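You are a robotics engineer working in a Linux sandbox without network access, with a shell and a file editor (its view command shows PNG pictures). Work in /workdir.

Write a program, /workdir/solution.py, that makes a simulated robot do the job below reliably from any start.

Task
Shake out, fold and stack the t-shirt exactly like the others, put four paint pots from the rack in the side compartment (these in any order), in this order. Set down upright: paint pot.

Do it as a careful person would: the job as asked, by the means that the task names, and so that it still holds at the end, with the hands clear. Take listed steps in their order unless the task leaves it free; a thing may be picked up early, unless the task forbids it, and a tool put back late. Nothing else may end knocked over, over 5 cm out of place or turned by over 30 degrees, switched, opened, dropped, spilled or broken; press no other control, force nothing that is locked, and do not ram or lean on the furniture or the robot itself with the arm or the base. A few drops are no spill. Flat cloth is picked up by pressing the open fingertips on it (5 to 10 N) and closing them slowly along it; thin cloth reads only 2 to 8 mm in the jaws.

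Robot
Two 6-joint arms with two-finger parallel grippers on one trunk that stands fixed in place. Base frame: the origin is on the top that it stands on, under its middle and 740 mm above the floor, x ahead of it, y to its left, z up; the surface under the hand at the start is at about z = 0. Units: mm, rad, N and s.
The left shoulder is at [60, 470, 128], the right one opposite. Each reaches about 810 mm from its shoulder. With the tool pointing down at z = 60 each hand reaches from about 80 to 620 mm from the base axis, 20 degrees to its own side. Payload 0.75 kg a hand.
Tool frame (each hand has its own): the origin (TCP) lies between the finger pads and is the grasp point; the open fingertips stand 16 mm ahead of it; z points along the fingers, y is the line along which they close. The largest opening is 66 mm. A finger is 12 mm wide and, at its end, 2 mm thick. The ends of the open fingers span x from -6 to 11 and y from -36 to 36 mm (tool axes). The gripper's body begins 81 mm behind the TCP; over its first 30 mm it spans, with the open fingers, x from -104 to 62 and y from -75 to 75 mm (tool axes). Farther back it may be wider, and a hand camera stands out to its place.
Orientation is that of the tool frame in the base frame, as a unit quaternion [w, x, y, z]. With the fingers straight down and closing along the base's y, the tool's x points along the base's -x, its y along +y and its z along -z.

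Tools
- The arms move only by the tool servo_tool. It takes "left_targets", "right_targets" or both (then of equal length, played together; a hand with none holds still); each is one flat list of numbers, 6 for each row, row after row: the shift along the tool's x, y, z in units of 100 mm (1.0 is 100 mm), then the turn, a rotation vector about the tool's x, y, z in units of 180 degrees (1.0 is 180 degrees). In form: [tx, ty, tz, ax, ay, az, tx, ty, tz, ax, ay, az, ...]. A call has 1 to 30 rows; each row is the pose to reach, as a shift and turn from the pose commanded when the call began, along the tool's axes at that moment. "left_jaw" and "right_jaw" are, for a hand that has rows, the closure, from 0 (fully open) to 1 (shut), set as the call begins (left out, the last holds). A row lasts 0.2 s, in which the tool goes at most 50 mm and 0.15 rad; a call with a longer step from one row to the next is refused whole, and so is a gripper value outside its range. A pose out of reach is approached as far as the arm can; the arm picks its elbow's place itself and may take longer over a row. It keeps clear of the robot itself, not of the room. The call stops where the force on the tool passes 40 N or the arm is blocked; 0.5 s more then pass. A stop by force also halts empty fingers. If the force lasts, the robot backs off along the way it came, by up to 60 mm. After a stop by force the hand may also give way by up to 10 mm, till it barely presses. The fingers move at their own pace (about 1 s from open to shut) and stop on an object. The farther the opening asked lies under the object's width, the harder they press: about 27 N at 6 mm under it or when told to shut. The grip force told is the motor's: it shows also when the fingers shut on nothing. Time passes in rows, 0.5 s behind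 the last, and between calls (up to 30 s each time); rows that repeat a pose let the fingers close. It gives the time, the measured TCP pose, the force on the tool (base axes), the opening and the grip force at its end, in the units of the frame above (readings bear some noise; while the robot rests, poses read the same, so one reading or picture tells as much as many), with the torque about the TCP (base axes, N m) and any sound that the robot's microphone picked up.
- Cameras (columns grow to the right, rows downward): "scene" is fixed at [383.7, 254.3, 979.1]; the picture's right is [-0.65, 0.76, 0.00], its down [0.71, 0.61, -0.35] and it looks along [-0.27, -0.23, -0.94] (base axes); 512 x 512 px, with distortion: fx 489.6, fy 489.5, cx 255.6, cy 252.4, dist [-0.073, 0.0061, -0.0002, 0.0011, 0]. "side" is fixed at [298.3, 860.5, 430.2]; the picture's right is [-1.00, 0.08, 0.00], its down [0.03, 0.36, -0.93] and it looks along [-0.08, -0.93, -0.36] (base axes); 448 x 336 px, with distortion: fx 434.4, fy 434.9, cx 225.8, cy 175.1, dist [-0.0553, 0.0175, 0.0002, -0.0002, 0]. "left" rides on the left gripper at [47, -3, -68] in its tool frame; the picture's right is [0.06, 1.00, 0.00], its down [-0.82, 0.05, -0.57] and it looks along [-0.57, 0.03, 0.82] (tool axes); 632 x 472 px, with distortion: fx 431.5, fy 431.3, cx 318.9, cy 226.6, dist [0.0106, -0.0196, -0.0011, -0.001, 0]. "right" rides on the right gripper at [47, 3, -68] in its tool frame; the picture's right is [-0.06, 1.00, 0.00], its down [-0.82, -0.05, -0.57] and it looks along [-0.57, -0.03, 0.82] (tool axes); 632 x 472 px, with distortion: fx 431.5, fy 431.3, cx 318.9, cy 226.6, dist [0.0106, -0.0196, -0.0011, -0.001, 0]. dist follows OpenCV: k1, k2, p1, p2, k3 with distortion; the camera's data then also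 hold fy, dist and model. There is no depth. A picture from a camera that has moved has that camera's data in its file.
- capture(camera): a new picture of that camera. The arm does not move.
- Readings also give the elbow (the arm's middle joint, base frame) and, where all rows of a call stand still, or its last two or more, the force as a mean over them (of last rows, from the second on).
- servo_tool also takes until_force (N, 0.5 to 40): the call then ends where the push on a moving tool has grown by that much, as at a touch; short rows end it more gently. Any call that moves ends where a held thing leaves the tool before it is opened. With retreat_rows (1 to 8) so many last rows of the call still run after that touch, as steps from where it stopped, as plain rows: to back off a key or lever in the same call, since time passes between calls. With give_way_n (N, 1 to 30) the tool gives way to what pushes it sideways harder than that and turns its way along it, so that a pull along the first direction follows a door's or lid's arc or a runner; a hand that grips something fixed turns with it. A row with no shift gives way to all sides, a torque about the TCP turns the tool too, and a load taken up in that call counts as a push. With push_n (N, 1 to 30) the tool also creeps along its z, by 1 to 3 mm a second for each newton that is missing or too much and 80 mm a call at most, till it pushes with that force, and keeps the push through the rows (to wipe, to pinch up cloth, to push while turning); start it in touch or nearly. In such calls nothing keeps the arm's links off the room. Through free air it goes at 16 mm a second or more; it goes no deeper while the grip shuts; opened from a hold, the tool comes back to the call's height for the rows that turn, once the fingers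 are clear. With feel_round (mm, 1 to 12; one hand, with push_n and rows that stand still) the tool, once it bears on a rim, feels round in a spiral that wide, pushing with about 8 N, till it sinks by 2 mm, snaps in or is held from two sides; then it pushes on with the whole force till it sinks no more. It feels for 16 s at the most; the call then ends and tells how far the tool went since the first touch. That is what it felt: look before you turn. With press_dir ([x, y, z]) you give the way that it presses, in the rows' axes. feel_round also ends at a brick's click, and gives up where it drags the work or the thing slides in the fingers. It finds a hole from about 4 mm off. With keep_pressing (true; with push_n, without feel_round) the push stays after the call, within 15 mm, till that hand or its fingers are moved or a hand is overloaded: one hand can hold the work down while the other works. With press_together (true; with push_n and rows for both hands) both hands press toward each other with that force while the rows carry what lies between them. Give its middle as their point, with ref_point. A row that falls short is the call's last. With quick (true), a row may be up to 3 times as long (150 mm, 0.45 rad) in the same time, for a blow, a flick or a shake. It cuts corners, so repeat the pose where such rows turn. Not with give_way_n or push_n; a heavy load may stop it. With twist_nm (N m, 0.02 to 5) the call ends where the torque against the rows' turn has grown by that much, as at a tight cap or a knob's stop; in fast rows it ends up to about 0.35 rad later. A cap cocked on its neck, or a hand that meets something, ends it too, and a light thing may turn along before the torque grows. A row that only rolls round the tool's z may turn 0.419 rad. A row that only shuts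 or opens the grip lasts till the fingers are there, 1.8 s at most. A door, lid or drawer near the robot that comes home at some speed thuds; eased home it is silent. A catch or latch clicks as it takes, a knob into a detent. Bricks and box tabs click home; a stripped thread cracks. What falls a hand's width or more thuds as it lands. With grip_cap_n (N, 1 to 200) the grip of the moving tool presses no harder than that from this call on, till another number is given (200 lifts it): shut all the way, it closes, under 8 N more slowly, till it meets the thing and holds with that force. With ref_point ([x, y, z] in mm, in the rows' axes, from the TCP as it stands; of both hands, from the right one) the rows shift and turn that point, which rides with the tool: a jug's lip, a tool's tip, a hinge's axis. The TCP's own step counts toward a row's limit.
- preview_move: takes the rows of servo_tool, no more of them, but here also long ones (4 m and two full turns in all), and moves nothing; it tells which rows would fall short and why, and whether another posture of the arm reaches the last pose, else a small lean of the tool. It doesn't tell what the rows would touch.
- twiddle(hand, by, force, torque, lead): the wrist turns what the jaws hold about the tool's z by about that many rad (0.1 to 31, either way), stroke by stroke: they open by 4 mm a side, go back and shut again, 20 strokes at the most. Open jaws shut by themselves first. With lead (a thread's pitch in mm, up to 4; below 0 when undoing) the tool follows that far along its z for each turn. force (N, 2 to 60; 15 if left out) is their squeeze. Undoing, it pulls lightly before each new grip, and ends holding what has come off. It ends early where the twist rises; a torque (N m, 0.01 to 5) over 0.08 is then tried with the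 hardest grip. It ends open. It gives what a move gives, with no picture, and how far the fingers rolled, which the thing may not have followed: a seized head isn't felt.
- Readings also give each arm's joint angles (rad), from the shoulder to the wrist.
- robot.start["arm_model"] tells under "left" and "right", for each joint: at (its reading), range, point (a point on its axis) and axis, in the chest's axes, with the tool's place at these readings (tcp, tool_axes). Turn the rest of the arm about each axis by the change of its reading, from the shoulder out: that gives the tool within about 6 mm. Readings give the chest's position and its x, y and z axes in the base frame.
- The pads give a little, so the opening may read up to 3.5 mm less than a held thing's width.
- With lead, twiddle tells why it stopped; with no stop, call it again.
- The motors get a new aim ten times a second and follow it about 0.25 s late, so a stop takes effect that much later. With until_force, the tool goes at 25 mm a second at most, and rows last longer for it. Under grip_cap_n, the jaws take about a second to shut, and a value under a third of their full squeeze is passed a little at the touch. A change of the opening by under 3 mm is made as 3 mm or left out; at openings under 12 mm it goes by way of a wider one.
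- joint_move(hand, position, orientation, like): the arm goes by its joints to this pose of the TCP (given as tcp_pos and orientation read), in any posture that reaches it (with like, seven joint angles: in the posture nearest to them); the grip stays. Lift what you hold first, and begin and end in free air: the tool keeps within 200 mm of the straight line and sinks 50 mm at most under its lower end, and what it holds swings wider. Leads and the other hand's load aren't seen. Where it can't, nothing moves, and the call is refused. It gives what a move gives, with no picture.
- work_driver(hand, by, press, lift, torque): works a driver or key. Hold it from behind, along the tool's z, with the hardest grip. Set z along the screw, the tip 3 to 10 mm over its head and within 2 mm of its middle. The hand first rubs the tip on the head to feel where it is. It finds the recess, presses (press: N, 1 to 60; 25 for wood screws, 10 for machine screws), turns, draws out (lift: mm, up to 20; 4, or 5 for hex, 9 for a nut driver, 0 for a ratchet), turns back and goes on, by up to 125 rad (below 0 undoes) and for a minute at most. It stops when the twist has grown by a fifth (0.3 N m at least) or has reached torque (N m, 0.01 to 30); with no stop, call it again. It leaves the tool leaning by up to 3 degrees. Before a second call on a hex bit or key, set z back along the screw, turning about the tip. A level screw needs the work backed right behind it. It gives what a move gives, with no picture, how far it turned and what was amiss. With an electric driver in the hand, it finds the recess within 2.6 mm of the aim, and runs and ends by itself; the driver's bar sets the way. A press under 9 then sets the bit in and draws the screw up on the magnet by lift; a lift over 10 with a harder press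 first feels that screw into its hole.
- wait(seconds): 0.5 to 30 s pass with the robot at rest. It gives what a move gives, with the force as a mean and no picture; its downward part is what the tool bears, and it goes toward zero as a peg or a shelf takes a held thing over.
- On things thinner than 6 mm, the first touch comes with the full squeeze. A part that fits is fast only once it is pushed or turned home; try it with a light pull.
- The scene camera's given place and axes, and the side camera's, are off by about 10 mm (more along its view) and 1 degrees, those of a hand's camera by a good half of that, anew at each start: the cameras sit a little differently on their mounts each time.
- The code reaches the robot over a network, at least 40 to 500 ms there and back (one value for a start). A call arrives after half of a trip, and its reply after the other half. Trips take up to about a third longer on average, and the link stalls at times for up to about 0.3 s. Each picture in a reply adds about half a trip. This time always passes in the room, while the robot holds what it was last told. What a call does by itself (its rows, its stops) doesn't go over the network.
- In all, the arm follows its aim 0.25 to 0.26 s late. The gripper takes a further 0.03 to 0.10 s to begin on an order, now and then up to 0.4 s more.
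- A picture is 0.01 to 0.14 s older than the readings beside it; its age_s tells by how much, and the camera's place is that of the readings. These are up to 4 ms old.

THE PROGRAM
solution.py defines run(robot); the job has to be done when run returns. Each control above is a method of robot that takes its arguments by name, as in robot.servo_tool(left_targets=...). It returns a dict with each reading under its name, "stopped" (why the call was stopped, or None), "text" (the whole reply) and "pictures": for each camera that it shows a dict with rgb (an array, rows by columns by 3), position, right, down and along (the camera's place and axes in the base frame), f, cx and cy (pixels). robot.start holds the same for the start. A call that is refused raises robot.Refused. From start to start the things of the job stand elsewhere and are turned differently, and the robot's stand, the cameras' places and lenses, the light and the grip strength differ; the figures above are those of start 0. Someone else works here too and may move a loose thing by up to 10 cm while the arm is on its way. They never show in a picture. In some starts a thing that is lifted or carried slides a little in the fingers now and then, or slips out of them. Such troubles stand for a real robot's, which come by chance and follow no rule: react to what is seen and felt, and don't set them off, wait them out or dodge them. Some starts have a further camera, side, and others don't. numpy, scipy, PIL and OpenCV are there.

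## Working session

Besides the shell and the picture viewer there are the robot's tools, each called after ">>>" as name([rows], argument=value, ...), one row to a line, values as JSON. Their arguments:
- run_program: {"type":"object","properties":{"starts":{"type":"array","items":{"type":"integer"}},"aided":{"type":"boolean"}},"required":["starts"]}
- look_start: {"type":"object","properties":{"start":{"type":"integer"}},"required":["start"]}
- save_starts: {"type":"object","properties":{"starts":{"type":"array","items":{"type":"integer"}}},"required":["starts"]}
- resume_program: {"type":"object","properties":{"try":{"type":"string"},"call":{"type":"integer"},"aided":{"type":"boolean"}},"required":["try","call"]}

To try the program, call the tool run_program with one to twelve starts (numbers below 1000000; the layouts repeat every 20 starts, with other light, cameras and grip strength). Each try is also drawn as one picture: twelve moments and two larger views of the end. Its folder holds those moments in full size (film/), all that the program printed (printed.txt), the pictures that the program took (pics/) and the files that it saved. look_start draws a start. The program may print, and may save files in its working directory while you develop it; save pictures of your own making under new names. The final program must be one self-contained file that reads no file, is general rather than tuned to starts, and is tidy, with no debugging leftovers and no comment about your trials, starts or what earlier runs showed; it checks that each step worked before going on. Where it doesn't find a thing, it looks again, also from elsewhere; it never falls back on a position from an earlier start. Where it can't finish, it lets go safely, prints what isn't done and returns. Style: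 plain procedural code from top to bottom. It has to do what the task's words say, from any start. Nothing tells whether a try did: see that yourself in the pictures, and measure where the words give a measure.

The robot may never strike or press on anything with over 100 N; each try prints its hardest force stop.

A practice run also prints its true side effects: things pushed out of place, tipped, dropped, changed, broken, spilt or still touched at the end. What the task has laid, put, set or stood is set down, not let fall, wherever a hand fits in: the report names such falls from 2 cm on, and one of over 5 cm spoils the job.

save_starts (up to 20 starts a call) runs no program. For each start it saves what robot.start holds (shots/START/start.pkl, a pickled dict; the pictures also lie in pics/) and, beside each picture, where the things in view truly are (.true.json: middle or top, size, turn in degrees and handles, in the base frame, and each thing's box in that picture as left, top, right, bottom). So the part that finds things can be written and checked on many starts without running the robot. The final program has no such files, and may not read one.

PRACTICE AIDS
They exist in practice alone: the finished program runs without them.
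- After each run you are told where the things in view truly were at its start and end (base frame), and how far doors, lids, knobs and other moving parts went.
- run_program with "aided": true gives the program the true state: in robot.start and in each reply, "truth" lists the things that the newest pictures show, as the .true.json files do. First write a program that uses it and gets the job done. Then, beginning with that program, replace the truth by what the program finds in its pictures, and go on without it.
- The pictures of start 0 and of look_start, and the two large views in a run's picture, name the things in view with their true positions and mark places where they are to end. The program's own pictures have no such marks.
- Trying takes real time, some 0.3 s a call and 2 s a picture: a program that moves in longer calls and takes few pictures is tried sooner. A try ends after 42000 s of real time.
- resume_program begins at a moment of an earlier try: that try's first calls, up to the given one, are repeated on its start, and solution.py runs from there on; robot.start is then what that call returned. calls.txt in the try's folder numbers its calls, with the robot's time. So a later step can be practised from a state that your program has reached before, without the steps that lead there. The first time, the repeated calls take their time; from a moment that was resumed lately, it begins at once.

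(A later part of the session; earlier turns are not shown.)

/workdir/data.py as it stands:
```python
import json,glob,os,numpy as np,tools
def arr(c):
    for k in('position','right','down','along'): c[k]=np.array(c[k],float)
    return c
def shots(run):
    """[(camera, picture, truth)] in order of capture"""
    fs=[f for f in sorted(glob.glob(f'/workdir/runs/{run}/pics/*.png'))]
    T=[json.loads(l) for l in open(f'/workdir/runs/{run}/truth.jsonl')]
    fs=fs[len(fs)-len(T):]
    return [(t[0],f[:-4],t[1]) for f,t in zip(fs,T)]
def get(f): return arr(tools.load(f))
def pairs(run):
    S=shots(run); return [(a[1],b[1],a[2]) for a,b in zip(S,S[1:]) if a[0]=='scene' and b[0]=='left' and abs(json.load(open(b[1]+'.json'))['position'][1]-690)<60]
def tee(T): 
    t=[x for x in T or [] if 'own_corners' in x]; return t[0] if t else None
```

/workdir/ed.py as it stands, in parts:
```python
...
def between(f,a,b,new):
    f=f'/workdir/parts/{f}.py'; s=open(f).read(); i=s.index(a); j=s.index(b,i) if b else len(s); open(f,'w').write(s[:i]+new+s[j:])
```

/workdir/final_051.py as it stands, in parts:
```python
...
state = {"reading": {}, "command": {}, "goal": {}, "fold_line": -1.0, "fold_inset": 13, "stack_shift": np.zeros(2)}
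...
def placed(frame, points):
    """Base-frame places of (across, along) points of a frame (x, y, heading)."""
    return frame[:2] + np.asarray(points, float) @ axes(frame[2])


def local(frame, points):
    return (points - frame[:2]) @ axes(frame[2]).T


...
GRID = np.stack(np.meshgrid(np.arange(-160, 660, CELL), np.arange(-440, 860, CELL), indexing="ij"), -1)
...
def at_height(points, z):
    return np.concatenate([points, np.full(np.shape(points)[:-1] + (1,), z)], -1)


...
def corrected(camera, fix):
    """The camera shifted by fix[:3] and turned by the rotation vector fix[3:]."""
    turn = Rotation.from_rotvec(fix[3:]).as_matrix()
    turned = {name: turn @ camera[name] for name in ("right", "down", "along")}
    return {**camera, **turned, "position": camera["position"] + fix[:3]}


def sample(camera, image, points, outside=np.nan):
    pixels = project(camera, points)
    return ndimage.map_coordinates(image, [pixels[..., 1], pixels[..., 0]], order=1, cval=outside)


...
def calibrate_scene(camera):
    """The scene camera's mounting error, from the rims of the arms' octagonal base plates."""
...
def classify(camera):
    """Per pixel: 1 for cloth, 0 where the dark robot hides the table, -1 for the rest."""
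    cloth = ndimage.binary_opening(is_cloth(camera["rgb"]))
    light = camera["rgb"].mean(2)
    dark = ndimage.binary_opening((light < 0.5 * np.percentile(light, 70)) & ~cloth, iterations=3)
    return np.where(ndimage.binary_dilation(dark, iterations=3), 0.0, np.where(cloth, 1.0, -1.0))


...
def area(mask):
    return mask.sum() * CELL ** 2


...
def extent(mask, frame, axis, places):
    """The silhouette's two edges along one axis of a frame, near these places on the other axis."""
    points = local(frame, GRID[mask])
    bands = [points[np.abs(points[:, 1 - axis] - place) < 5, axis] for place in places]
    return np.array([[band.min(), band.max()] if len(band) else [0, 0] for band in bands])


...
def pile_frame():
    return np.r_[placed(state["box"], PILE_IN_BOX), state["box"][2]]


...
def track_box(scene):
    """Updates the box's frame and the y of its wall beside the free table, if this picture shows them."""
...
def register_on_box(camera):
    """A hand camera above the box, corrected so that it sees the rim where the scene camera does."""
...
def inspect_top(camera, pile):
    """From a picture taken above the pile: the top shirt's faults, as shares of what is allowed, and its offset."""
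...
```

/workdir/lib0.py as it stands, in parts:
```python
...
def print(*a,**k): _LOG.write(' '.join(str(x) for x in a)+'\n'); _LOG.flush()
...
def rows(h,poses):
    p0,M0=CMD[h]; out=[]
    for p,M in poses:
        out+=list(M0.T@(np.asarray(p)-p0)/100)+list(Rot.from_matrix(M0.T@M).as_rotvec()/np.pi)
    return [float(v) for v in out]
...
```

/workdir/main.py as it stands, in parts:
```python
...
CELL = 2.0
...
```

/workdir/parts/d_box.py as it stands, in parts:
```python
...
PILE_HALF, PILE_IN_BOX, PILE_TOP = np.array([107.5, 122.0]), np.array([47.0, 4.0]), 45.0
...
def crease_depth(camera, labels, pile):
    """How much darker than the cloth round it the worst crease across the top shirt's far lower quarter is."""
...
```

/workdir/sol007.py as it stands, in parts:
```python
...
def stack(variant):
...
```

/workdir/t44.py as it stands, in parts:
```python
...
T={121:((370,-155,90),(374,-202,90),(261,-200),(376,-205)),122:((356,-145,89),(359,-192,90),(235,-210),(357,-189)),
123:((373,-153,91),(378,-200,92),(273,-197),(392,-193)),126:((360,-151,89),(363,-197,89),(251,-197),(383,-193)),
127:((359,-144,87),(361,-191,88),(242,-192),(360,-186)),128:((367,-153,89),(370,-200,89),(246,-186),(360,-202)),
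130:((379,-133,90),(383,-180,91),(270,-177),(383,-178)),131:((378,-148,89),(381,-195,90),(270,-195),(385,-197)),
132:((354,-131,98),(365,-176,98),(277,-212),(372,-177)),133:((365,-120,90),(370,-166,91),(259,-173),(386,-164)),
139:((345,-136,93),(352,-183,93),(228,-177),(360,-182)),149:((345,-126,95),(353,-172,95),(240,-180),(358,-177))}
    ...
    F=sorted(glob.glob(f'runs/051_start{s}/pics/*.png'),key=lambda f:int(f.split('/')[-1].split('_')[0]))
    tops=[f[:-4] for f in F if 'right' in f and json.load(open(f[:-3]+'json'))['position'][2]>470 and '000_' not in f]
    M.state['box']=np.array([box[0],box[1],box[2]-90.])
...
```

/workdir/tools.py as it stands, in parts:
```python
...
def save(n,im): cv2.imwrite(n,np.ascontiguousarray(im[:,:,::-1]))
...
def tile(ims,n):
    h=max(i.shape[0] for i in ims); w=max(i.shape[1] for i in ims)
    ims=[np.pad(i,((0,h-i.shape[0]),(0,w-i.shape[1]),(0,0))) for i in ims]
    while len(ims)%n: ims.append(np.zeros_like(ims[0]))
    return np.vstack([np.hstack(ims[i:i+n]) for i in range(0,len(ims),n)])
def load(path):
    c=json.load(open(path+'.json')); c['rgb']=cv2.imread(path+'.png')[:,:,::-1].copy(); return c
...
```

View /workdir/v/d.png

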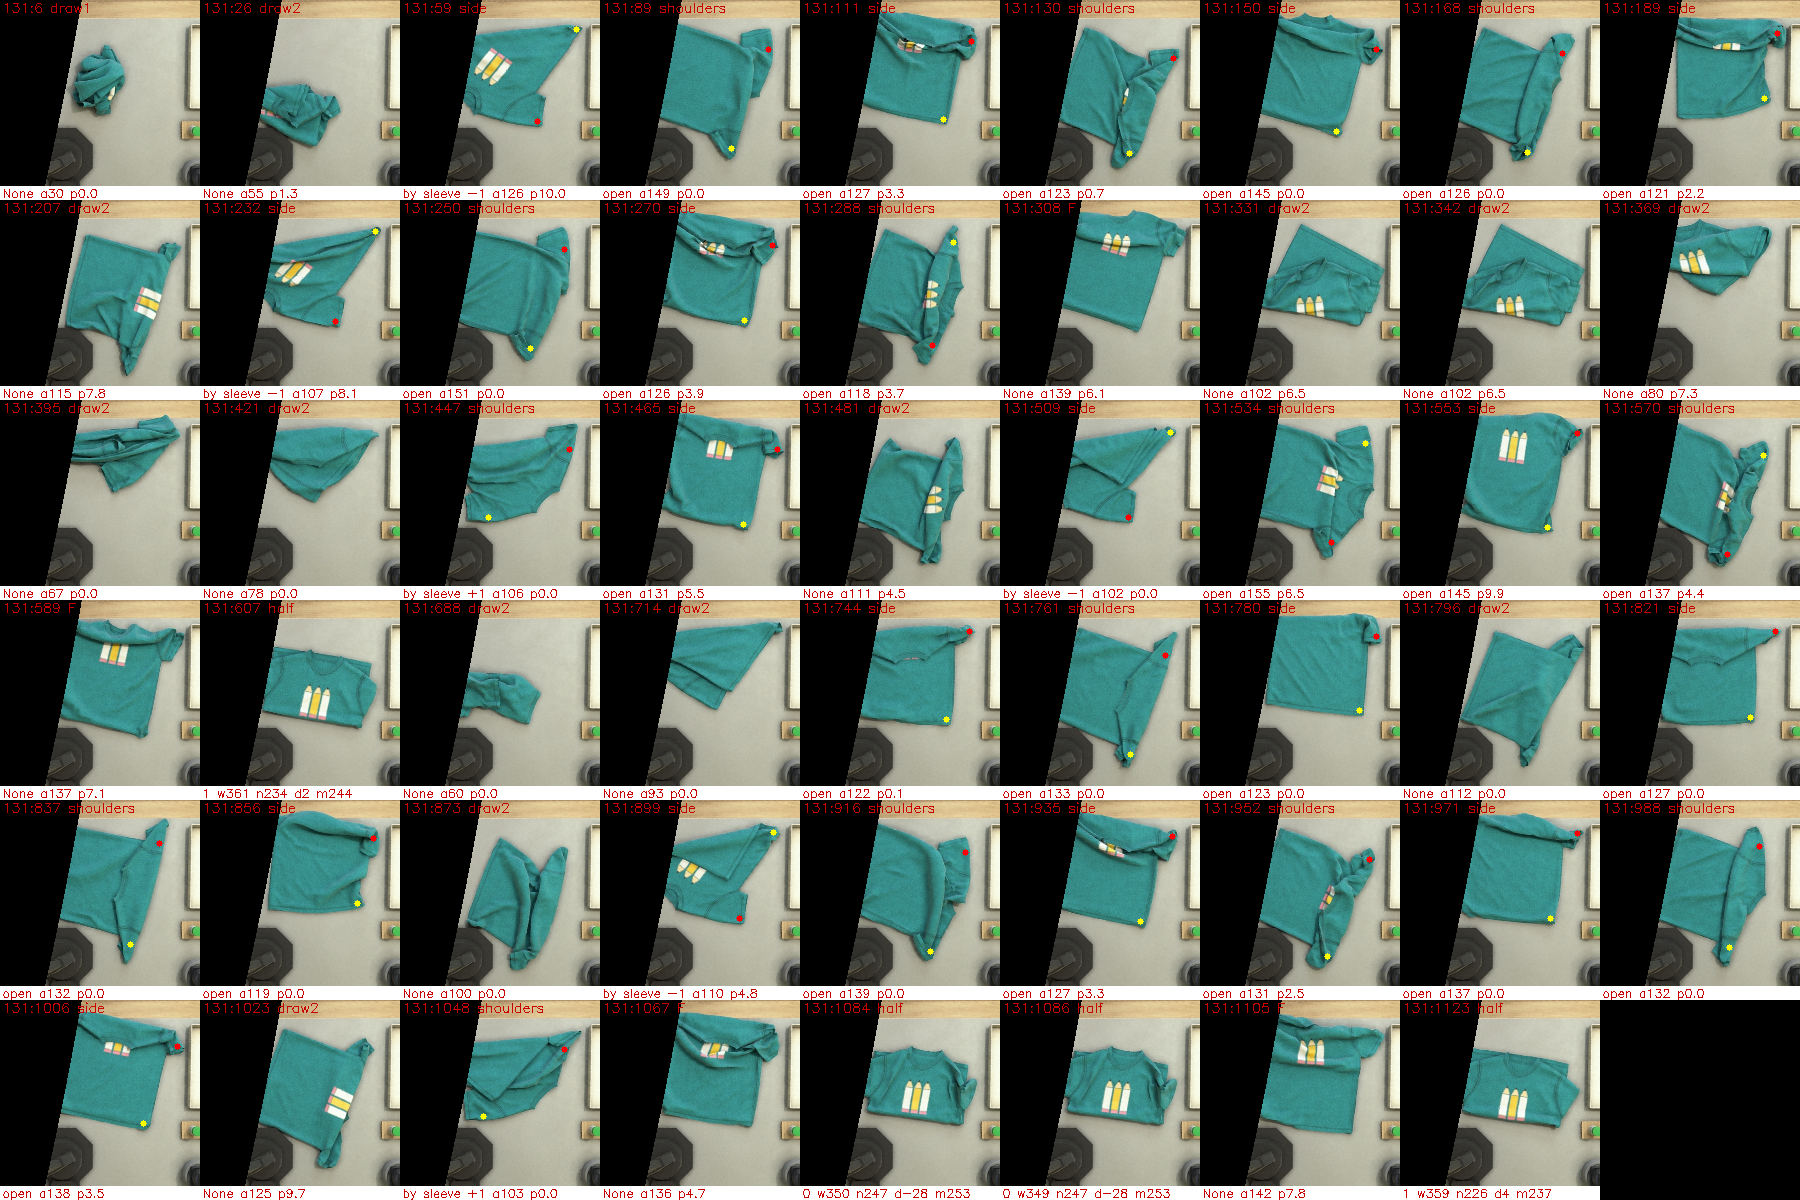

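```bash
cd /workdir && cat > t46.py <<'EOF'
import sys,glob,pickle,numpy as np,cv2,importlib.util
spec=importlib.util.spec_from_file_location('M','/workdir/final_051.py'); M=importlib.util.module_from_spec(spec); spec.loader.exec_module(M)
from tools import tile,save
sh=M.GRID.shape[:2]
un=lambda b:np.unpackbits(b)[:sh[0]*sh[1]].reshape(sh)>0
def wf(mask,printed):
    frame, places = np.r_[M.GRID[printed].mean(0), 175], np.arange(20, 150, 15)
    for _ in range(3):
        frame[:2] = M.placed(frame, [0, np.percentile(M.local(frame, M.GRID[printed])[:, 1], 99)])
        sides = M.extent(mask, frame, 0, places)
        slope, offset = np.polyfit(places, sides.mean(1), 1)
        frame = np.r_[M.placed(frame, [offset, 0]), frame[2] - np.degrees(np.arctan(slope))]
    aside = M.local(frame, M.GRID[printed])[:, 0].mean()
    hem=M.extent(mask,frame,1,[-130,-65,0,65,130])[:,1]
    return frame,aside,np.diff(sides).ravel(),hem
ims=[];rows=[]
for f in sorted(glob.glob('seq_05*_*.pkl')):
    o=pickle.load(open(f,'rb'))
    for i,a in enumerate(o[1:],1):
        mask,printed=un(a['mask']),un(a['printed'])
        if a['kind']=='F':
            fr,aside,w,hem=wf(mask,printed); rows.append((M.area(printed),f"F {f[4:-4]} {a['n']:4d} after {o[i-1]['kind'][:5]:5s} p{M.area(printed)/1000:4.1f} {np.int32(fr)} aside {aside:3.0f} w {w.min():.0f}-{w.max():.0f} hem {np.int32(hem)} -> {o[i+1]['note']}"))
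        elif o[i-1]['kind'] in('shoulders','half') and a['kind']!='half' and M.area(printed)>1000 and M.area(mask)>100000:
            fr,aside,w,hem=wf(mask,printed); print('no',f[4:-4],a['n'],f'p{M.area(printed)/1000:.1f}',np.int32(fr),round(aside),np.int32(w),np.int32(hem)); ims.append(a['im'])
for r in sorted(rows): print(r[1])
save('v/d.png',tile(ims,8))
EOF
python t46.py
```

```text
no 050_113 639 p6.3 [417 327 163] -25 [319 323 324 327 330 331 335 337 338] [213 221 228 228 233]
no 050_116 102 p4.0 [440 356 162] -2 [340 340 338 338 335 333 329 325 330] [220 233 238 238 232]
no 050_118 345 p2.9 [425 315 164] -5 [349 348 349 349 351 352 351 350 353] [230 232 234 235 236]
no 050_119 403 p8.6 [415 281 163] -29 [311 313 316 317 320 320 324 326 328] [213 228 230 229 227]
no 050_120 98 p3.6 [432 319 162] 2 [345 345 347 347 348 347 347 348 349] [216 230 238 240 238]
no 050_124 275 p1.0 [438 301 169] 11 [346 345 346 344 344 344 346 346 347] [231 238 237 238 236]
no 050_129 377 p3.0 [428 319 179] 2 [336 340 342 344 344 344 344 344 345] [235 239 240 240 236]
no 051_121 101 p2.5 [445 328 162] -8 [342 344 343 344 344 344 343 342 338] [215 222 223 220 208]
no 051_122 112 p3.3 [416 308 164] 0 [339 341 343 344 347 346 348 348 348] [218 220 220 223 217]
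no 051_126 270 p4.9 [426 306 170] 20 [333 329 325 321 317 313 309 320 326] [243 240 231 215 192]
no 051_126 349 p2.0 [433 301 163] -4 [347 347 348 349 351 350 350 349 349] [224 231 232 228 225]
no 051_128 114 p5.4 [420 251 169] -37 [299 304 306 311 315 321 326 328 331] [233 243 240 236 229]
no 051_131 111 p3.3 [432 292 167] 17 [343 344 344 344 343 343 344 345 346] [229 231 233 230 223]
no 051_131 189 p2.2 [438 269 182] -29 [320 316 314 316 316 316 320 326 330] [210 229 238 240 238]
no 051_131 270 p3.9 [419 287 169] 16 [341 341 341 338 338 336 336 338 337] [229 228 227 219 209]
no 051_131 465 p5.5 [410 280 172] -6 [338 335 328 325 324 320 312 321 329] [241 232 232 225 214]
no 051_131 553 p9.9 [397 293 173] 6 [344 342 340 336 331 328 327 323 316] [243 246 236 227 212]
no 051_131 935 p3.3 [421 300 169] 5 [345 345 347 347 348 348 349 349 349] [230 231 231 229 223]
no 051_131 1006 p3.5 [426 284 167] 0 [351 350 351 352 353 351 351 351 351] [243 247 247 247 249]
no 051_139 149 p6.6 [404 314 167] -22 [331 334 335 336 336 337 336 338 341] [218 225 222 215 204]
no 051_149 153 p2.7 [428 326 164] -6 [345 347 347 348 348 348 348 349 351] [220 222 232 238 232]
F 050_117   99 after shoul p 4.3 [422 350 160] aside  -5 w 338-345 hem [208 218 227 233 235] -> 1 w357 n227 d12 m240
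F 051_131 1067 after shoul p 4.7 [412 286 173] aside   7 w 333-342 hem [229 232 232 227 221] -> 0 w350 n247 d-28 m253
F 051_128  225 after shoul p 5.3 [435 280 159] aside  -7 w 343-347 hem [237 249 251 253 253] -> 1 w359 n229 d8 m249
F 051_130  144 after half  p 5.5 [384 334 168] aside  -2 w 348-355 hem [203 208 217 221 220] -> 0 w358 n245 d-25 m255
F 051_131  308 after shoul p 6.1 [429 291 161] aside   1 w 352-357 hem [239 238 239 242 249] -> None a102 p6.5
F 050_125  103 after shoul p 6.3 [402 322 169] aside  -1 w 326-339 hem [203 215 216 212 199] -> 1 w354 n231 d-5 m243
F 050_113  110 after shoul p 6.3 [406 326 164] aside  -6 w 335-344 hem [196 206 215 221 222] -> 1 w357 n233 d-8 m245
F 051_133  111 after shoul p 6.5 [417 320 163] aside -17 w 337-342 hem [229 230 235 235 232] -> 1 w372 n229 d3 m246
F 051_133  364 after shoul p 6.6 [421 323 167] aside   4 w 347-350 hem [227 234 233 229 228] -> 1 w362 n222 d18 m248
F 050_115   99 after shoul p 6.6 [417 292 164] aside   8 w 350-354 hem [212 220 225 229 229] -> 1 w366 n222 d13 m247
F 051_139  332 after shoul p 6.6 [413 313 164] aside -11 w 337-340 hem [217 229 233 232 233] -> 0 w354 n219 d21 m245
F 050_119  443 after shoul p 6.9 [418 315 161] aside  -4 w 351-355 hem [207 229 238 242 243] -> 0 w366 n222 d25 m249
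F 050_113  328 after shoul p 7.0 [403 326 162] aside -19 w 340-342 hem [206 219 228 230 220] -> 1 w358 n225 d14 m246
F 051_123  166 after shoul p 7.1 [405 300 172] aside   2 w 324-343 hem [213 219 222 216 207] -> 1 w351 n226 d21 m249
F 051_131  589 after shoul p 7.1 [391 301 172] aside  -7 w 336-349 hem [247 232 226 219 215] -> 1 w361 n234 d2 m244
F 051_130  103 after shoul p 7.2 [376 313 170] aside  -6 w 336-347 hem [200 204 204 199 189] -> 0 w341 n241 d-27 m252
F 050_118  383 after shoul p 7.3 [411 325 173] aside  -6 w 349-351 hem [240 241 243 244 245] -> 1 w363 n231 d3 m242
F 050_113  686 after shoul p 7.3 [415 313 160] aside  -4 w 346-349 hem [226 227 237 245 246] -> 1 w356 n227 d5 m247
F 050_116  290 after shoul p 7.3 [396 341 166] aside -10 w 332-336 hem [217 218 217 206 208] -> 1 w347 n232 d0 m241
F 051_123  403 after shoul p 7.3 [402 301 160] aside  -6 w 338-344 hem [185 201 219 226 230] -> 1 w355 n226 d14 m241
F 051_139  188 after shoul p 7.4 [402 299 172] aside  -7 w 343-346 hem [234 234 231 227 224] -> 1 w353 n222 d17 m246
F 050_120  332 after shoul p 7.4 [408 278 165] aside -12 w 336-342 hem [207 214 223 232 241] -> 1 w362 n226 d7 m246
F 050_119  233 after shoul p 7.5 [407 308 165] aside  -6 w 344-347 hem [223 231 234 236 232] -> 1 w352 n223 d22 m249
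F 050_113  461 after shoul p 7.6 [395 332 165] aside -13 w 337-342 hem [206 217 222 220 205] -> 1 w353 n222 d21 m248
F 051_131 1105 after half  p 7.8 [389 306 176] aside  -4 w 343-361 hem [238 238 236 222 208] -> 1 w359 n226 d4 m237
F 051_149  193 after shoul p 8.2 [401 317 175] aside  -6 w 344-355 hem [230 228 221 214 192] -> 0 w368 n217 d35 m253
F 051_126  383 after shoul p 9.3 [420 285 176] aside   0 w 349-351 hem [244 238 241 243 236] -> 1 w361 n238 d-10 m250
F 051_133  428 after half  p 9.4 [401 330 172] aside   3 w 354-359 hem [226 235 236 234 226] -> 1 w360 n230 d5 m244
F 051_133  621 after shoul p 9.4 [430 296 171] aside -11 w 347-350 hem [242 243 245 247 247] -> 1 w360 n231 d2 m241
F 051_126  534 after draw2 p 9.5 [403 328 179] aside   7 w 346-348 hem [236 241 234 230 221] -> 1 w359 n237 d-13 m246
F 050_112  131 after shoul p 9.6 [425 305 174] aside   3 w 340-344 hem [236 238 242 242 240] -> 1 w349 n235 d-16 m246
F 050_116  142 after shoul p10.0 [403 324 172] aside  -6 w 344-350 hem [238 239 238 234 225] -> 1 w355 n236 d-10 m240
F 051_121  159 after shoul p10.1 [384 273 168] aside  -6 w 347-349 hem [230 224 222 219 217] -> 1 w355 n232 d-0 m242
F 050_120  142 after shoul p10.1 [383 288 163] aside  -1 w 338-342 hem [216 216 219 223 234] -> 0 w391 n226 d13 m244
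F 050_129  134 after shoul p10.1 [406 327 166] aside   3 w 347-350 hem [234 230 233 237 245] -> 1 w353 n226 d17 m243
F 051_130  226 after half  p10.2 [391 318 170] aside   3 w 350-352 hem [215 222 225 228 228] -> 1 w360 n226 d19 m251
F 050_129  705 after shoul p10.3 [438 357 166] aside  -2 w 352-354 hem [247 247 242 241 244] -> 1 w359 n229 d8 m242
F 051_130  186 after half  p10.3 [395 311 167] aside   3 w 350-355 hem [223 229 232 236 239] -> 0 w361 n222 d28 m255
F 051_132  222 after shoul p10.3 [450 324 163] aside  -5 w 352-354 hem [248 249 249 248 248] -> 1 w362 n226 d21 m248
F 050_114  150 after shoul p10.3 [404 299 172] aside   0 w 345-348 hem [231 233 232 230 231] -> 1 w363 n233 d5 m240
F 050_112  457 after shoul p10.4 [396 331 165] aside  -0 w 349-353 hem [198 207 209 211 209] -> 1 w359 n227 d20 m247
F 051_127  168 after half  p10.4 [389 290 171] aside   4 w 345-349 hem [231 228 232 227 222] -> 1 w348 n227 d19 m249
F 050_118  145 after shoul p10.5 [406 311 175] aside  -4 w 333-337 hem [238 241 239 234 223] -> 1 w351 n232 d2 m242
F 051_139  369 after half  p10.5 [394 312 168] aside  -3 w 343-347 hem [217 224 230 235 243] -> 1 w354 n237 d-15 m245
F 050_124  326 after shoul p10.6 [415 303 174] aside  -3 w 342-344 hem [244 244 246 244 241] -> 1 w352 n232 d3 m239
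F 050_119  484 after half  p10.6 [415 306 170] aside  -4 w 347-351 hem [237 245 244 242 239] -> 1 w350 n235 d-4 m242
F 051_122  151 after shoul p10.6 [399 299 168] aside  -3 w 348-352 hem [232 225 225 232 232] -> 1 w357 n235 d-7 m243
F 050_124  483 after shoul p10.6 [411 325 165] aside   1 w 339-343 hem [217 236 235 239 242] -> 1 w355 n227 d1 m247
F 051_123  250 after half  p10.6 [387 299 173] aside   3 w 347-350 hem [210 217 218 216 216] -> 1 w356 n234 d2 m242
F 050_120  182 after half  p10.7 [393 293 168] aside   2 w 351-354 hem [211 221 227 232 233] -> 1 w354 n234 d2 m244
F 051_149  232 after half  p10.7 [400 315 168] aside   1 w 355-359 hem [222 225 229 234 199] -> 1 w364 n236 d3 m249
F 051_127  120 after shoul p11.4 [438 306 164] aside   6 w 340-343 hem [245 248 250 250 249] -> 0 w353 n241 d-16 m244
```

View /workdir/v/d.png

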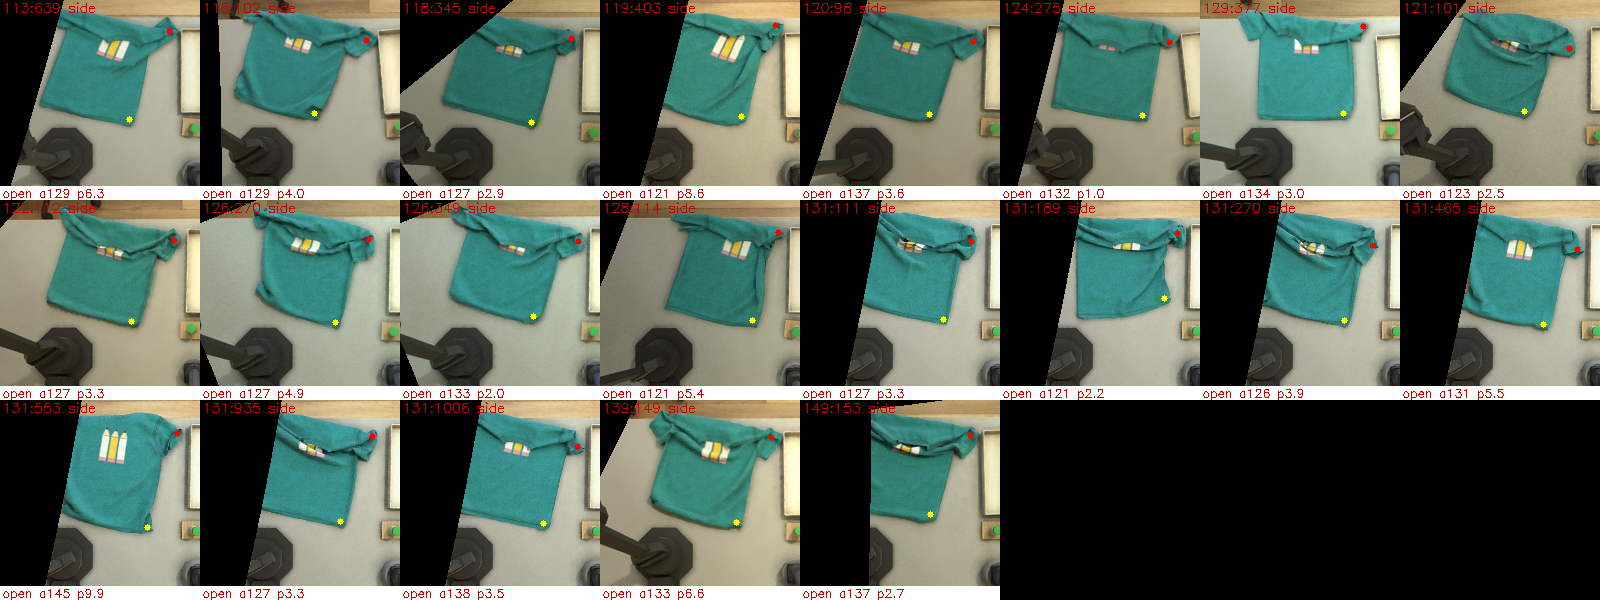

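```bash
cd /workdir && cat > t47.py <<'EOF'
import sys,glob,json,pickle,re,numpy as np,cv2,importlib.util
spec=importlib.util.spec_from_file_location('M','/workdir/final_051.py'); M=importlib.util.module_from_spec(spec); spec.loader.exec_module(M)
from data import get
out=[]
for run,src in (('050','t40.py'),('051','t44.py')):
    s=open(src).read(); T=eval(s[s.index('T={')+2:s.index('A=[]')])
    for k,(box,pile,neck,mid) in T.items():
        F=sorted(glob.glob(f'runs/{run}_start{k}/pics/*.png'),key=lambda f:int(f.split('/')[-1].split('_')[0]))
        S=[f[:-4] for f in F if 'scene' in f]; fix=M.calibrate_scene(get(S[1]))
        tops=[f[:-4] for f in F if 'right' in f and json.load(open(f[:-3]+'json'))['position'][2]>470 and '000_' not in f]
        for t in tops:
            n=int(t.split('/')[-1].split('_')[0]); sc=M.corrected(get(f'runs/{run}_start{k}/pics/{n-2:03d}_scene'),fix)
            M.state['box']=[o for o in pickle.load(open(f'seq_{run}_{k}.pkl','rb')) if o['n']<n][-1]['box']; M.track_box(sc)
            cam=M.register_on_box(get(t)); p=np.array([pile[0],pile[1],pile[2]-90.])
            out.append(dict(run=run,s=k,n=n,final=t==tops[-1],cam=cam,scene=sc,P=M.pile_frame(),box=M.state['box'].copy(),truebox=box,neck=M.local(p,np.array(neck))))
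pickle.dump(out,open('tops5.pkl','wb')); print(len(out))
EOF
time python t47.py
cat > t48.py <<'EOF'
import pickle,numpy as np,cv2,importlib.util
from scipy import ndimage
spec=importlib.util.spec_from_file_location('M','/workdir/final_051.py'); M=importlib.util.module_from_spec(spec); spec.loader.exec_module(M)
from tools import tile,save
R=[]
Q=np.stack(np.meshgrid(np.arange(-150,150,1.2),np.arange(-150,150,1.2)),-1)
for o in pickle.load(open('tops5.pkl','rb')):
    cam,P=o['cam'],o['P']; labels=M.classify(cam)
    G=np.stack(np.meshgrid(np.arange(-150,150,2.),np.arange(-150,150,2.),indexing='ij'),-1); pts=M.at_height(M.placed(P,G),68.)
    light=M.sample(cam,np.log(cam['rgb'][...,1]+10.),pts,outside=0.); cloth=ndimage.binary_erosion(M.sample(cam,labels,pts,outside=0.)>.5,iterations=3)
    shade=np.where(cloth,ndimage.grey_closing(light,size=(7,7))-light,0)
    m=ndimage.uniform_filter(shade,13); i=np.unravel_index(np.argmax(m),m.shape)
    im=np.dstack([M.sample(cam,cam['rgb'][...,k].astype(float),M.at_height(M.placed(P,Q),62.),outside=0) for k in range(3)]).astype(np.uint8).copy()
    f,_=M.inspect_top(cam,P); w=max(f,key=f.get)
    cv2.circle(im,tuple(np.int32((G[i]+150)/1.2).tolist()),16,(255,0,0),1); cv2.putText(im,f"{o['s']}{'' if o['final'] else 'r'} {m.max():.3f} {w[:6]} {f[w]:.2f}",(2,12),0,.45,(200,0,0),1)
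    R.append((-m.max(),im)); print(o['run'],o['s'],o['final'],round(m.max(),3),np.round(list(f.values()),2),np.int32(o['neck']) if o['final'] else '', np.round(o['box']-o['truebox']+[0,0,90],1) if o['final'] else '')
R.sort(key=lambda r:r[0]); save('v/d.png',tile([r[1] for r in R],8))
EOF
python t48.py
```

```text
38
050 112 False 0.074 [1.42 1.14 0.54 0.44 0.42 0.24 0.48]  
050 112 True 0.099 [0.56 0.33 0.33 0.33 0.14 0.33 0.3 ] [   2 -106] [ 1.4 -0.5  0. ]
050 113 False 0.07 [1.29 0.63 0.22 0.48 0.07 0.5  0.33]  
050 113 False 0.096 [1.04 0.8  0.31 0.9  0.23 0.38 0.32]  
050 113 True 0.069 [0.98 1.05 0.71 0.19 0.28 0.13 0.29] [  -1 -104] [ 1.8 -1.5  0.6]
050 114 True 0.088 [0.66 0.43 0.08 0.31 0.25 0.21 0.34] [  -4 -111] [2.6 0.6 0.2]
050 115 True 0.088 [0.57 0.7  0.53 0.68 0.01 0.06 0.33] [   5 -112] [ 1.  -2.3  0.4]
050 116 False 0.081 [1.06 1.07 0.06 0.18 0.2  0.16 0.38]  
050 116 True 0.081 [0.46 0.52 0.15 0.31 0.19 0.01 0.39] [  -3 -113] [ 2.1  0.1 -0.3]
050 117 True 0.109 [0.72 0.67 0.04 0.24 0.3  0.14 0.38] [ -14 -115] [-1.7  5.1 -0.6]
050 118 False 0.092 [1.17 0.66 0.54 0.39 0.51 0.04 0.39]  
050 118 True 0.073 [0.54 0.36 0.03 0.34 0.38 0.11 0.35] [   1 -116] [ 0.9 -2.2 -0.3]
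050 119 True 0.105 [0.87 0.92 0.1  0.18 0.04 0.12 0.38] [  -9 -118] [1.1 0.3 0.2]
050 120 False 0.102 [1.1  0.48 0.37 0.56 0.15 0.13 0.42]  
050 120 True 0.118 [0.41 0.43 0.49 0.16 0.27 0.23 0.43] [   3 -101] [ 1.9  0.5 -0.3]
050 124 False 0.082 [1.17 0.55 0.26 0.86 0.37 0.42 0.36]  
050 124 True 0.11 [0.69 0.7  0.24 0.32 0.11 0.05 0.38] [   2 -110] [ 1.6 -2.  -0.2]
050 125 True 0.096 [0.77 0.62 0.47 0.59 0.43 0.42 0.38] [  13 -105] [ 1.8  2.3 -0.1]
050 129 False 0.221 [0.96 0.73 0.59 0.08 0.12 0.04 4.01]  
050 129 True 0.095 [0.55 0.58 0.42 0.25 0.03 0.04 0.33] [ -10 -102] [0.6 4.3 0.3]
051 121 True 0.082 [0.57 0.23 0.06 0.36 0.28 0.18 0.36] [  -2 -113] [ 2.  -1.5  0.2]
051 122 True 0.085 [0.88 0.44 0.32 0.78 0.58 0.29 0.28] [  17 -124] [ 1.4  0.3 -0.3]
051 123 False 0.078 [1.08 0.65 0.35 0.56 0.06 0.13 0.28]  
051 123 True 0.101 [0.44 0.08 0.36 0.07 0.   0.28 0.29] [  -6 -104] [ 0.7 -1.   0. ]
051 126 False 0.099 [1.54 0.54 0.3  0.27 0.3  0.23 0.42]  
051 126 True 0.084 [0.95 0.59 0.16 0.41 0.46 0.05 0.36] [   1 -111] [ 2.7  0.  -0.4]
051 127 True 0.14 [0.92 0.64 0.49 0.56 0.63 0.35 0.44] [   5 -118] [2.4 1.3 0.2]
051 128 True 0.093 [0.79 0.31 0.42 0.21 0.13 0.23 0.36] [ -11 -124] [ 0.8  0.8 -0.2]
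051 130 True 0.087 [0.52 0.06 0.01 0.32 0.39 0.13 0.33] [  -4 -112] [0.1 2.6 0.3]
051 131 False 0.089 [0.65 0.56 0.45 1.01 0.31 0.05 0.3 ]  
051 131 True 0.075 [0.32 0.21 0.1  0.3  0.14 0.36 0.3 ] [   0 -111] [ 0.7  0.3 -0.3]
051 132 True 0.265 [0.5  0.3  0.59 0.87 0.18 0.28 0.41] [ 23 -92] [ 2.  -1.3 -0.3]
051 133 False 0.104 [1.17 0.51 0.38 0.49 0.64 0.43 0.44]  
051 133 False 0.115 [0.37 0.3  0.29 1.25 0.67 0.48 0.5 ]  
051 133 True 0.1 [0.56 0.28 0.12 0.47 0.38 0.38 0.38] [   5 -111] [ 1.4 -2.4 -0.3]
051 139 False 0.148 [0.8  0.45 1.04 0.93 0.6  0.02 0.34]  
051 139 True 0.067 [0.79 0.63 0.54 0.46 0.36 0.27 0.33] [ -12 -123] [ 2.2  0.4 -0.1]
051 149 True 0.082 [0.71 0.42 0.22 0.43 0.24 0.28 0.32] [  -1 -113] [ 2.7 -2.1 -0.5]
real	2m42.585s
user	2m38.897s
sys	0m1.467s
```

View /workdir/v/d.png

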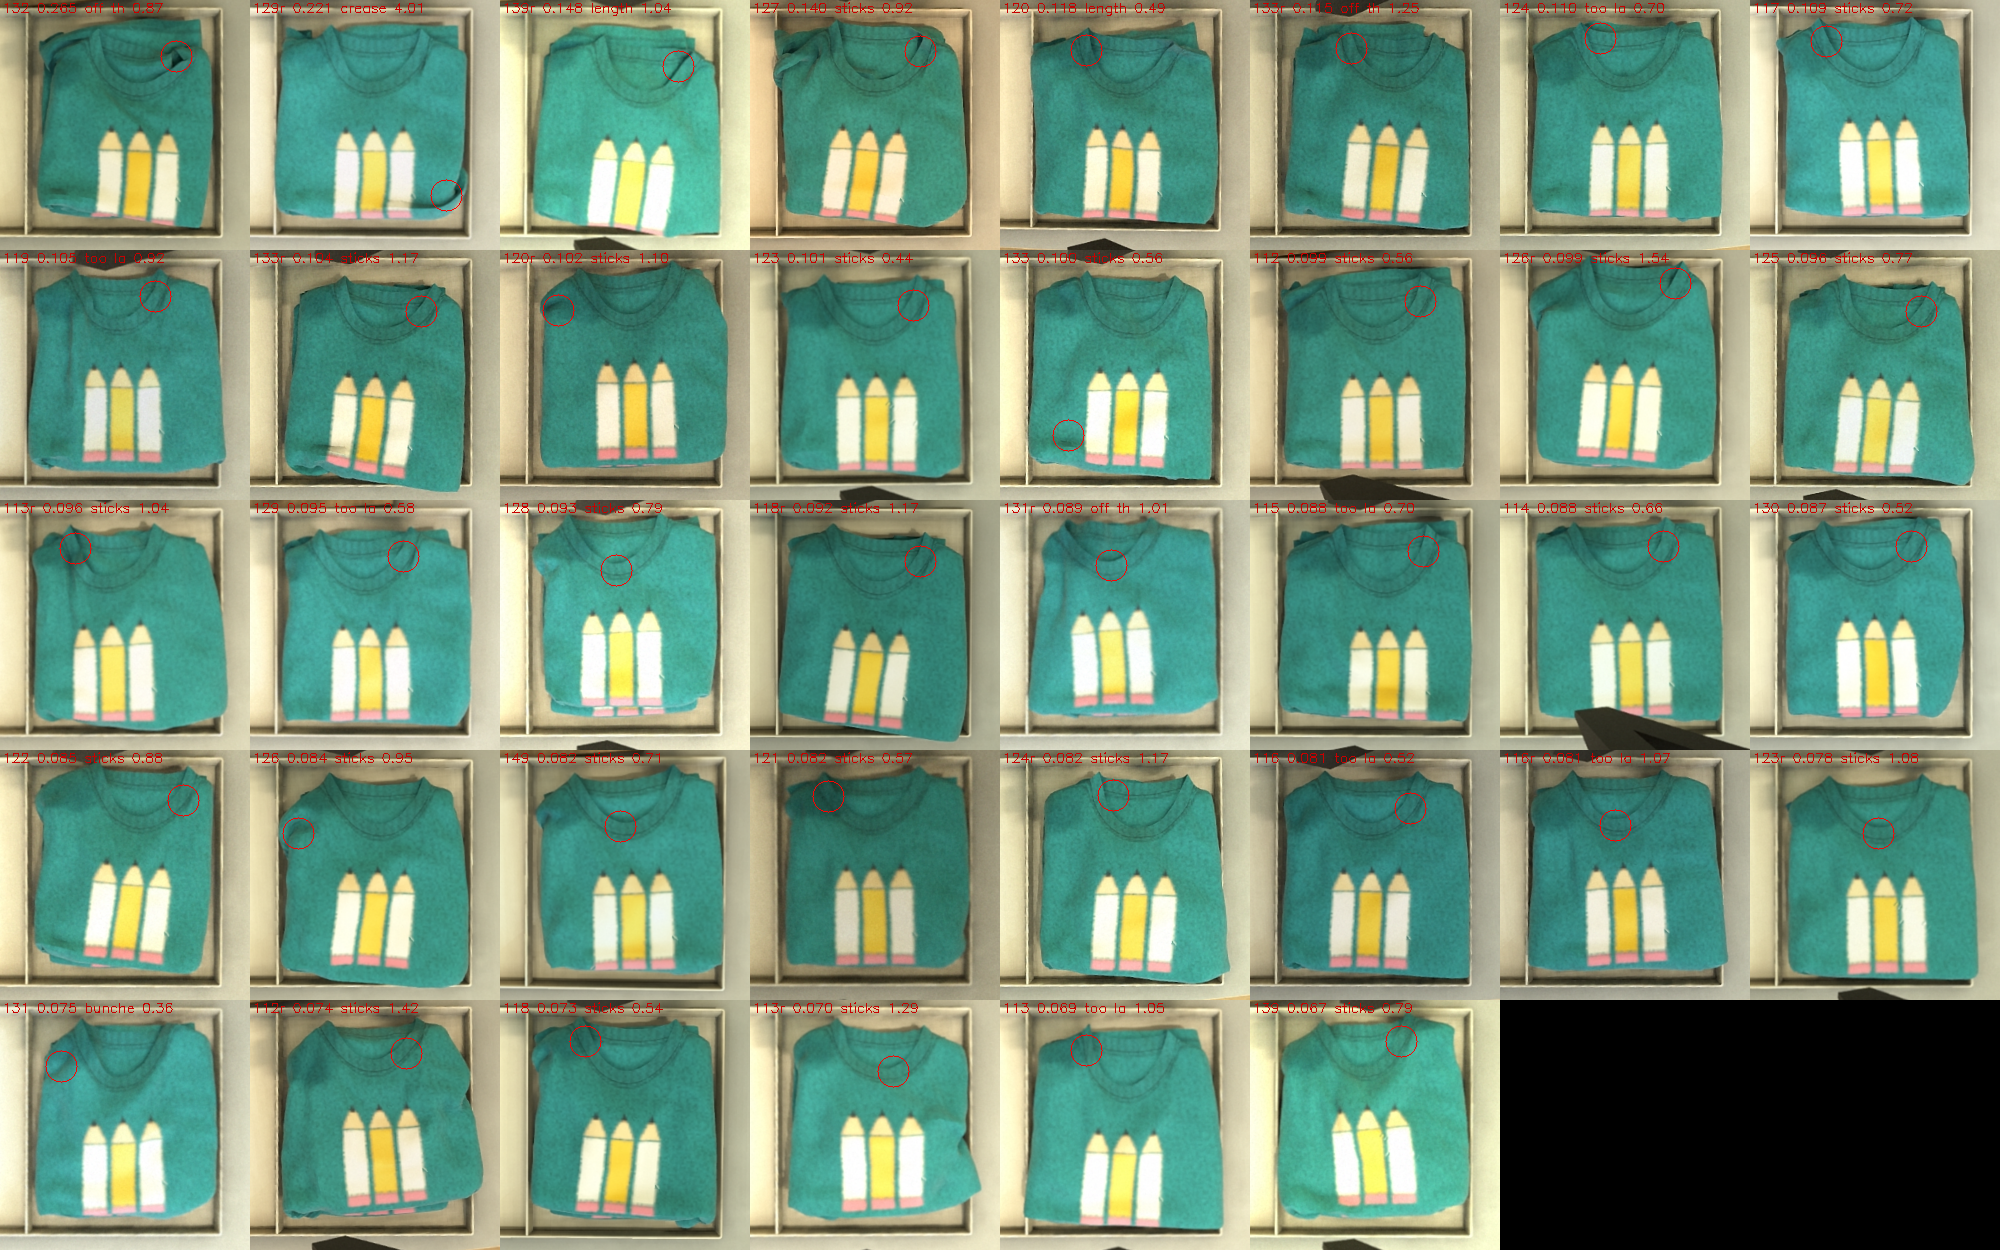

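```bash
cd /workdir && python - <<'EOF'
from ed import *
between('d_box','def crease_depth(','def inspect_top(','''def shadow_depths(camera, labels, pile):
    """How much darker than the cloth round them the top shirt's worst rumple and the worst crease by its fold are."""
    steps = np.arange(-160, 160, CELL)
    points = at_height(placed(pile, np.stack(np.meshgrid(steps, steps, indexing="ij"), -1)), PILE_TOP + 23)
    light = sample(camera, np.log(camera["rgb"][..., 1] + 10.0), points, outside=0.0)
    cloth = ndimage.binary_erosion(sample(camera, labels, points, outside=0.0) > 0.5, iterations=3)
    spots, lines = (np.where(cloth, ndimage.grey_closing(light, size=size) - light, 0) for size in ((7, 7), (1, 7)))
    lines = ndimage.maximum_filter(lines[steps >= 0][:, steps >= -20], (1, 3))
    return (ndimage.uniform_filter(spots, 13).max() - np.median(spots[cloth]),
            ndimage.uniform_filter(lines, (13, 1), mode="constant").max())


''')
EOF
sed -n '/^def shadow_depths/,/^def compartment_offset/p' parts/d_box.py; cat ed.py; grep -n "4000" parts/*.py
```

```text
def shadow_depths(camera, labels, pile):
    """How much darker than the cloth round them the top shirt's worst rumple and the worst crease by its fold are."""
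    steps = np.arange(-160, 160, CELL)
    points = at_height(placed(pile, np.stack(np.meshgrid(steps, steps, indexing="ij"), -1)), PILE_TOP + 23)
    light = sample(camera, np.log(camera["rgb"][..., 1] + 10.0), points, outside=0.0)
    cloth = ndimage.binary_erosion(sample(camera, labels, points, outside=0.0) > 0.5, iterations=3)
    spots, lines = (np.where(cloth, ndimage.grey_closing(light, size=size) - light, 0) for size in ((7, 7), (1, 7)))
    lines = ndimage.maximum_filter(lines[steps >= 0][:, steps >= -20], (1, 3))
    return (ndimage.uniform_filter(spots, 13).max() - np.median(spots[cloth]),
            ndimage.uniform_filter(lines, (13, 1), mode="constant").max())


def inspect_top(camera, pile):
    """From a picture taken above the pile: the top shirt's faults, as shares of what is allowed, and its offset."""
    points, labels = local(pile, GRID), classify(camera)
    edge, top = (sample(camera, labels, at_height(GRID, PILE_TOP + rise), outside=0.0) for rise in (10, 28))
    outline = points[largest(ndimage.binary_opening(edge > 0.5, iterations=2))]
    inside = np.all(np.abs(points) < PILE_HALF - [20, 22], axis=-1)
    printed = points[largest(ndimage.binary_closing(ndimage.binary_opening((top < -0.5) & inside), iterations=4))]
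    if min(len(outline), len(printed)) < 500:
        return {"print hidden": np.inf}, np.zeros(2)
    tips = np.percentile(printed[:, 1], 0.5)
    pencils = printed[(printed[:, 1] > tips + 30) & (printed[:, 1] < tips + 85)]
    middle, slant = pencils[:, 0].mean(), np.polyfit(pencils[:, 1], pencils[:, 0], 1)[0]
    faults = {"sticks out": (np.abs(outline).max(0) - PILE_HALF).max() / 15,
              "too large": (np.ptp(outline, axis=0) - 2 * PILE_HALF).max() / 24,
              "length": abs(tips - PRINT_TO_NECK + PILE_HALF[1]) / 22,
              "off the middle": max(abs(middle), abs(middle - slant * PRINT_TO_NECK)) / 22,
              "askew": abs(slant) / 0.2,
              "bunched": abs(len(pencils) * CELL ** 2 / 55 - PRINT_WIDTH) / 12,
              "creased": crease_depth(camera, labels, pile) / 0.15}
    log('CHECK', np.round(list(faults.values()), 2).tolist(), 'out', np.int32(-outline.min(0) - PILE_HALF), np.int32(outline.max(0) - PILE_HALF), 'tips', round(tips), 'mid', round(middle), 'slant', round(slant, 2), 'offset', np.percentile(outline, [3, 97], axis=0).mean(0), state['last_fix'])  # DBG
    return faults, np.percentile(outline, [3, 97], axis=0).mean(0)


def compartment_offset(camera, box, slot):
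def sub(f,a,b):
    f=f'/workdir/parts/{f}.py'; s=open(f).read(); assert s.count(a)==1,(f,a,s.count(a)); open(f,'w').write(s.replace(a,b))
def between(f,a,b,new):
    f=f'/workdir/parts/{f}.py'; s=open(f).read(); i=s.index(a); j=s.index(b,i) if b else len(s); open(f,'w').write(s[:i]+new+s[j:])
parts/c_shirt.py:196:    if area(printed) < 4000:
parts/g_spread.py:160:                last_hold = draw_out(mask, last_hold, both_hands=area(mask) > 40000)
```

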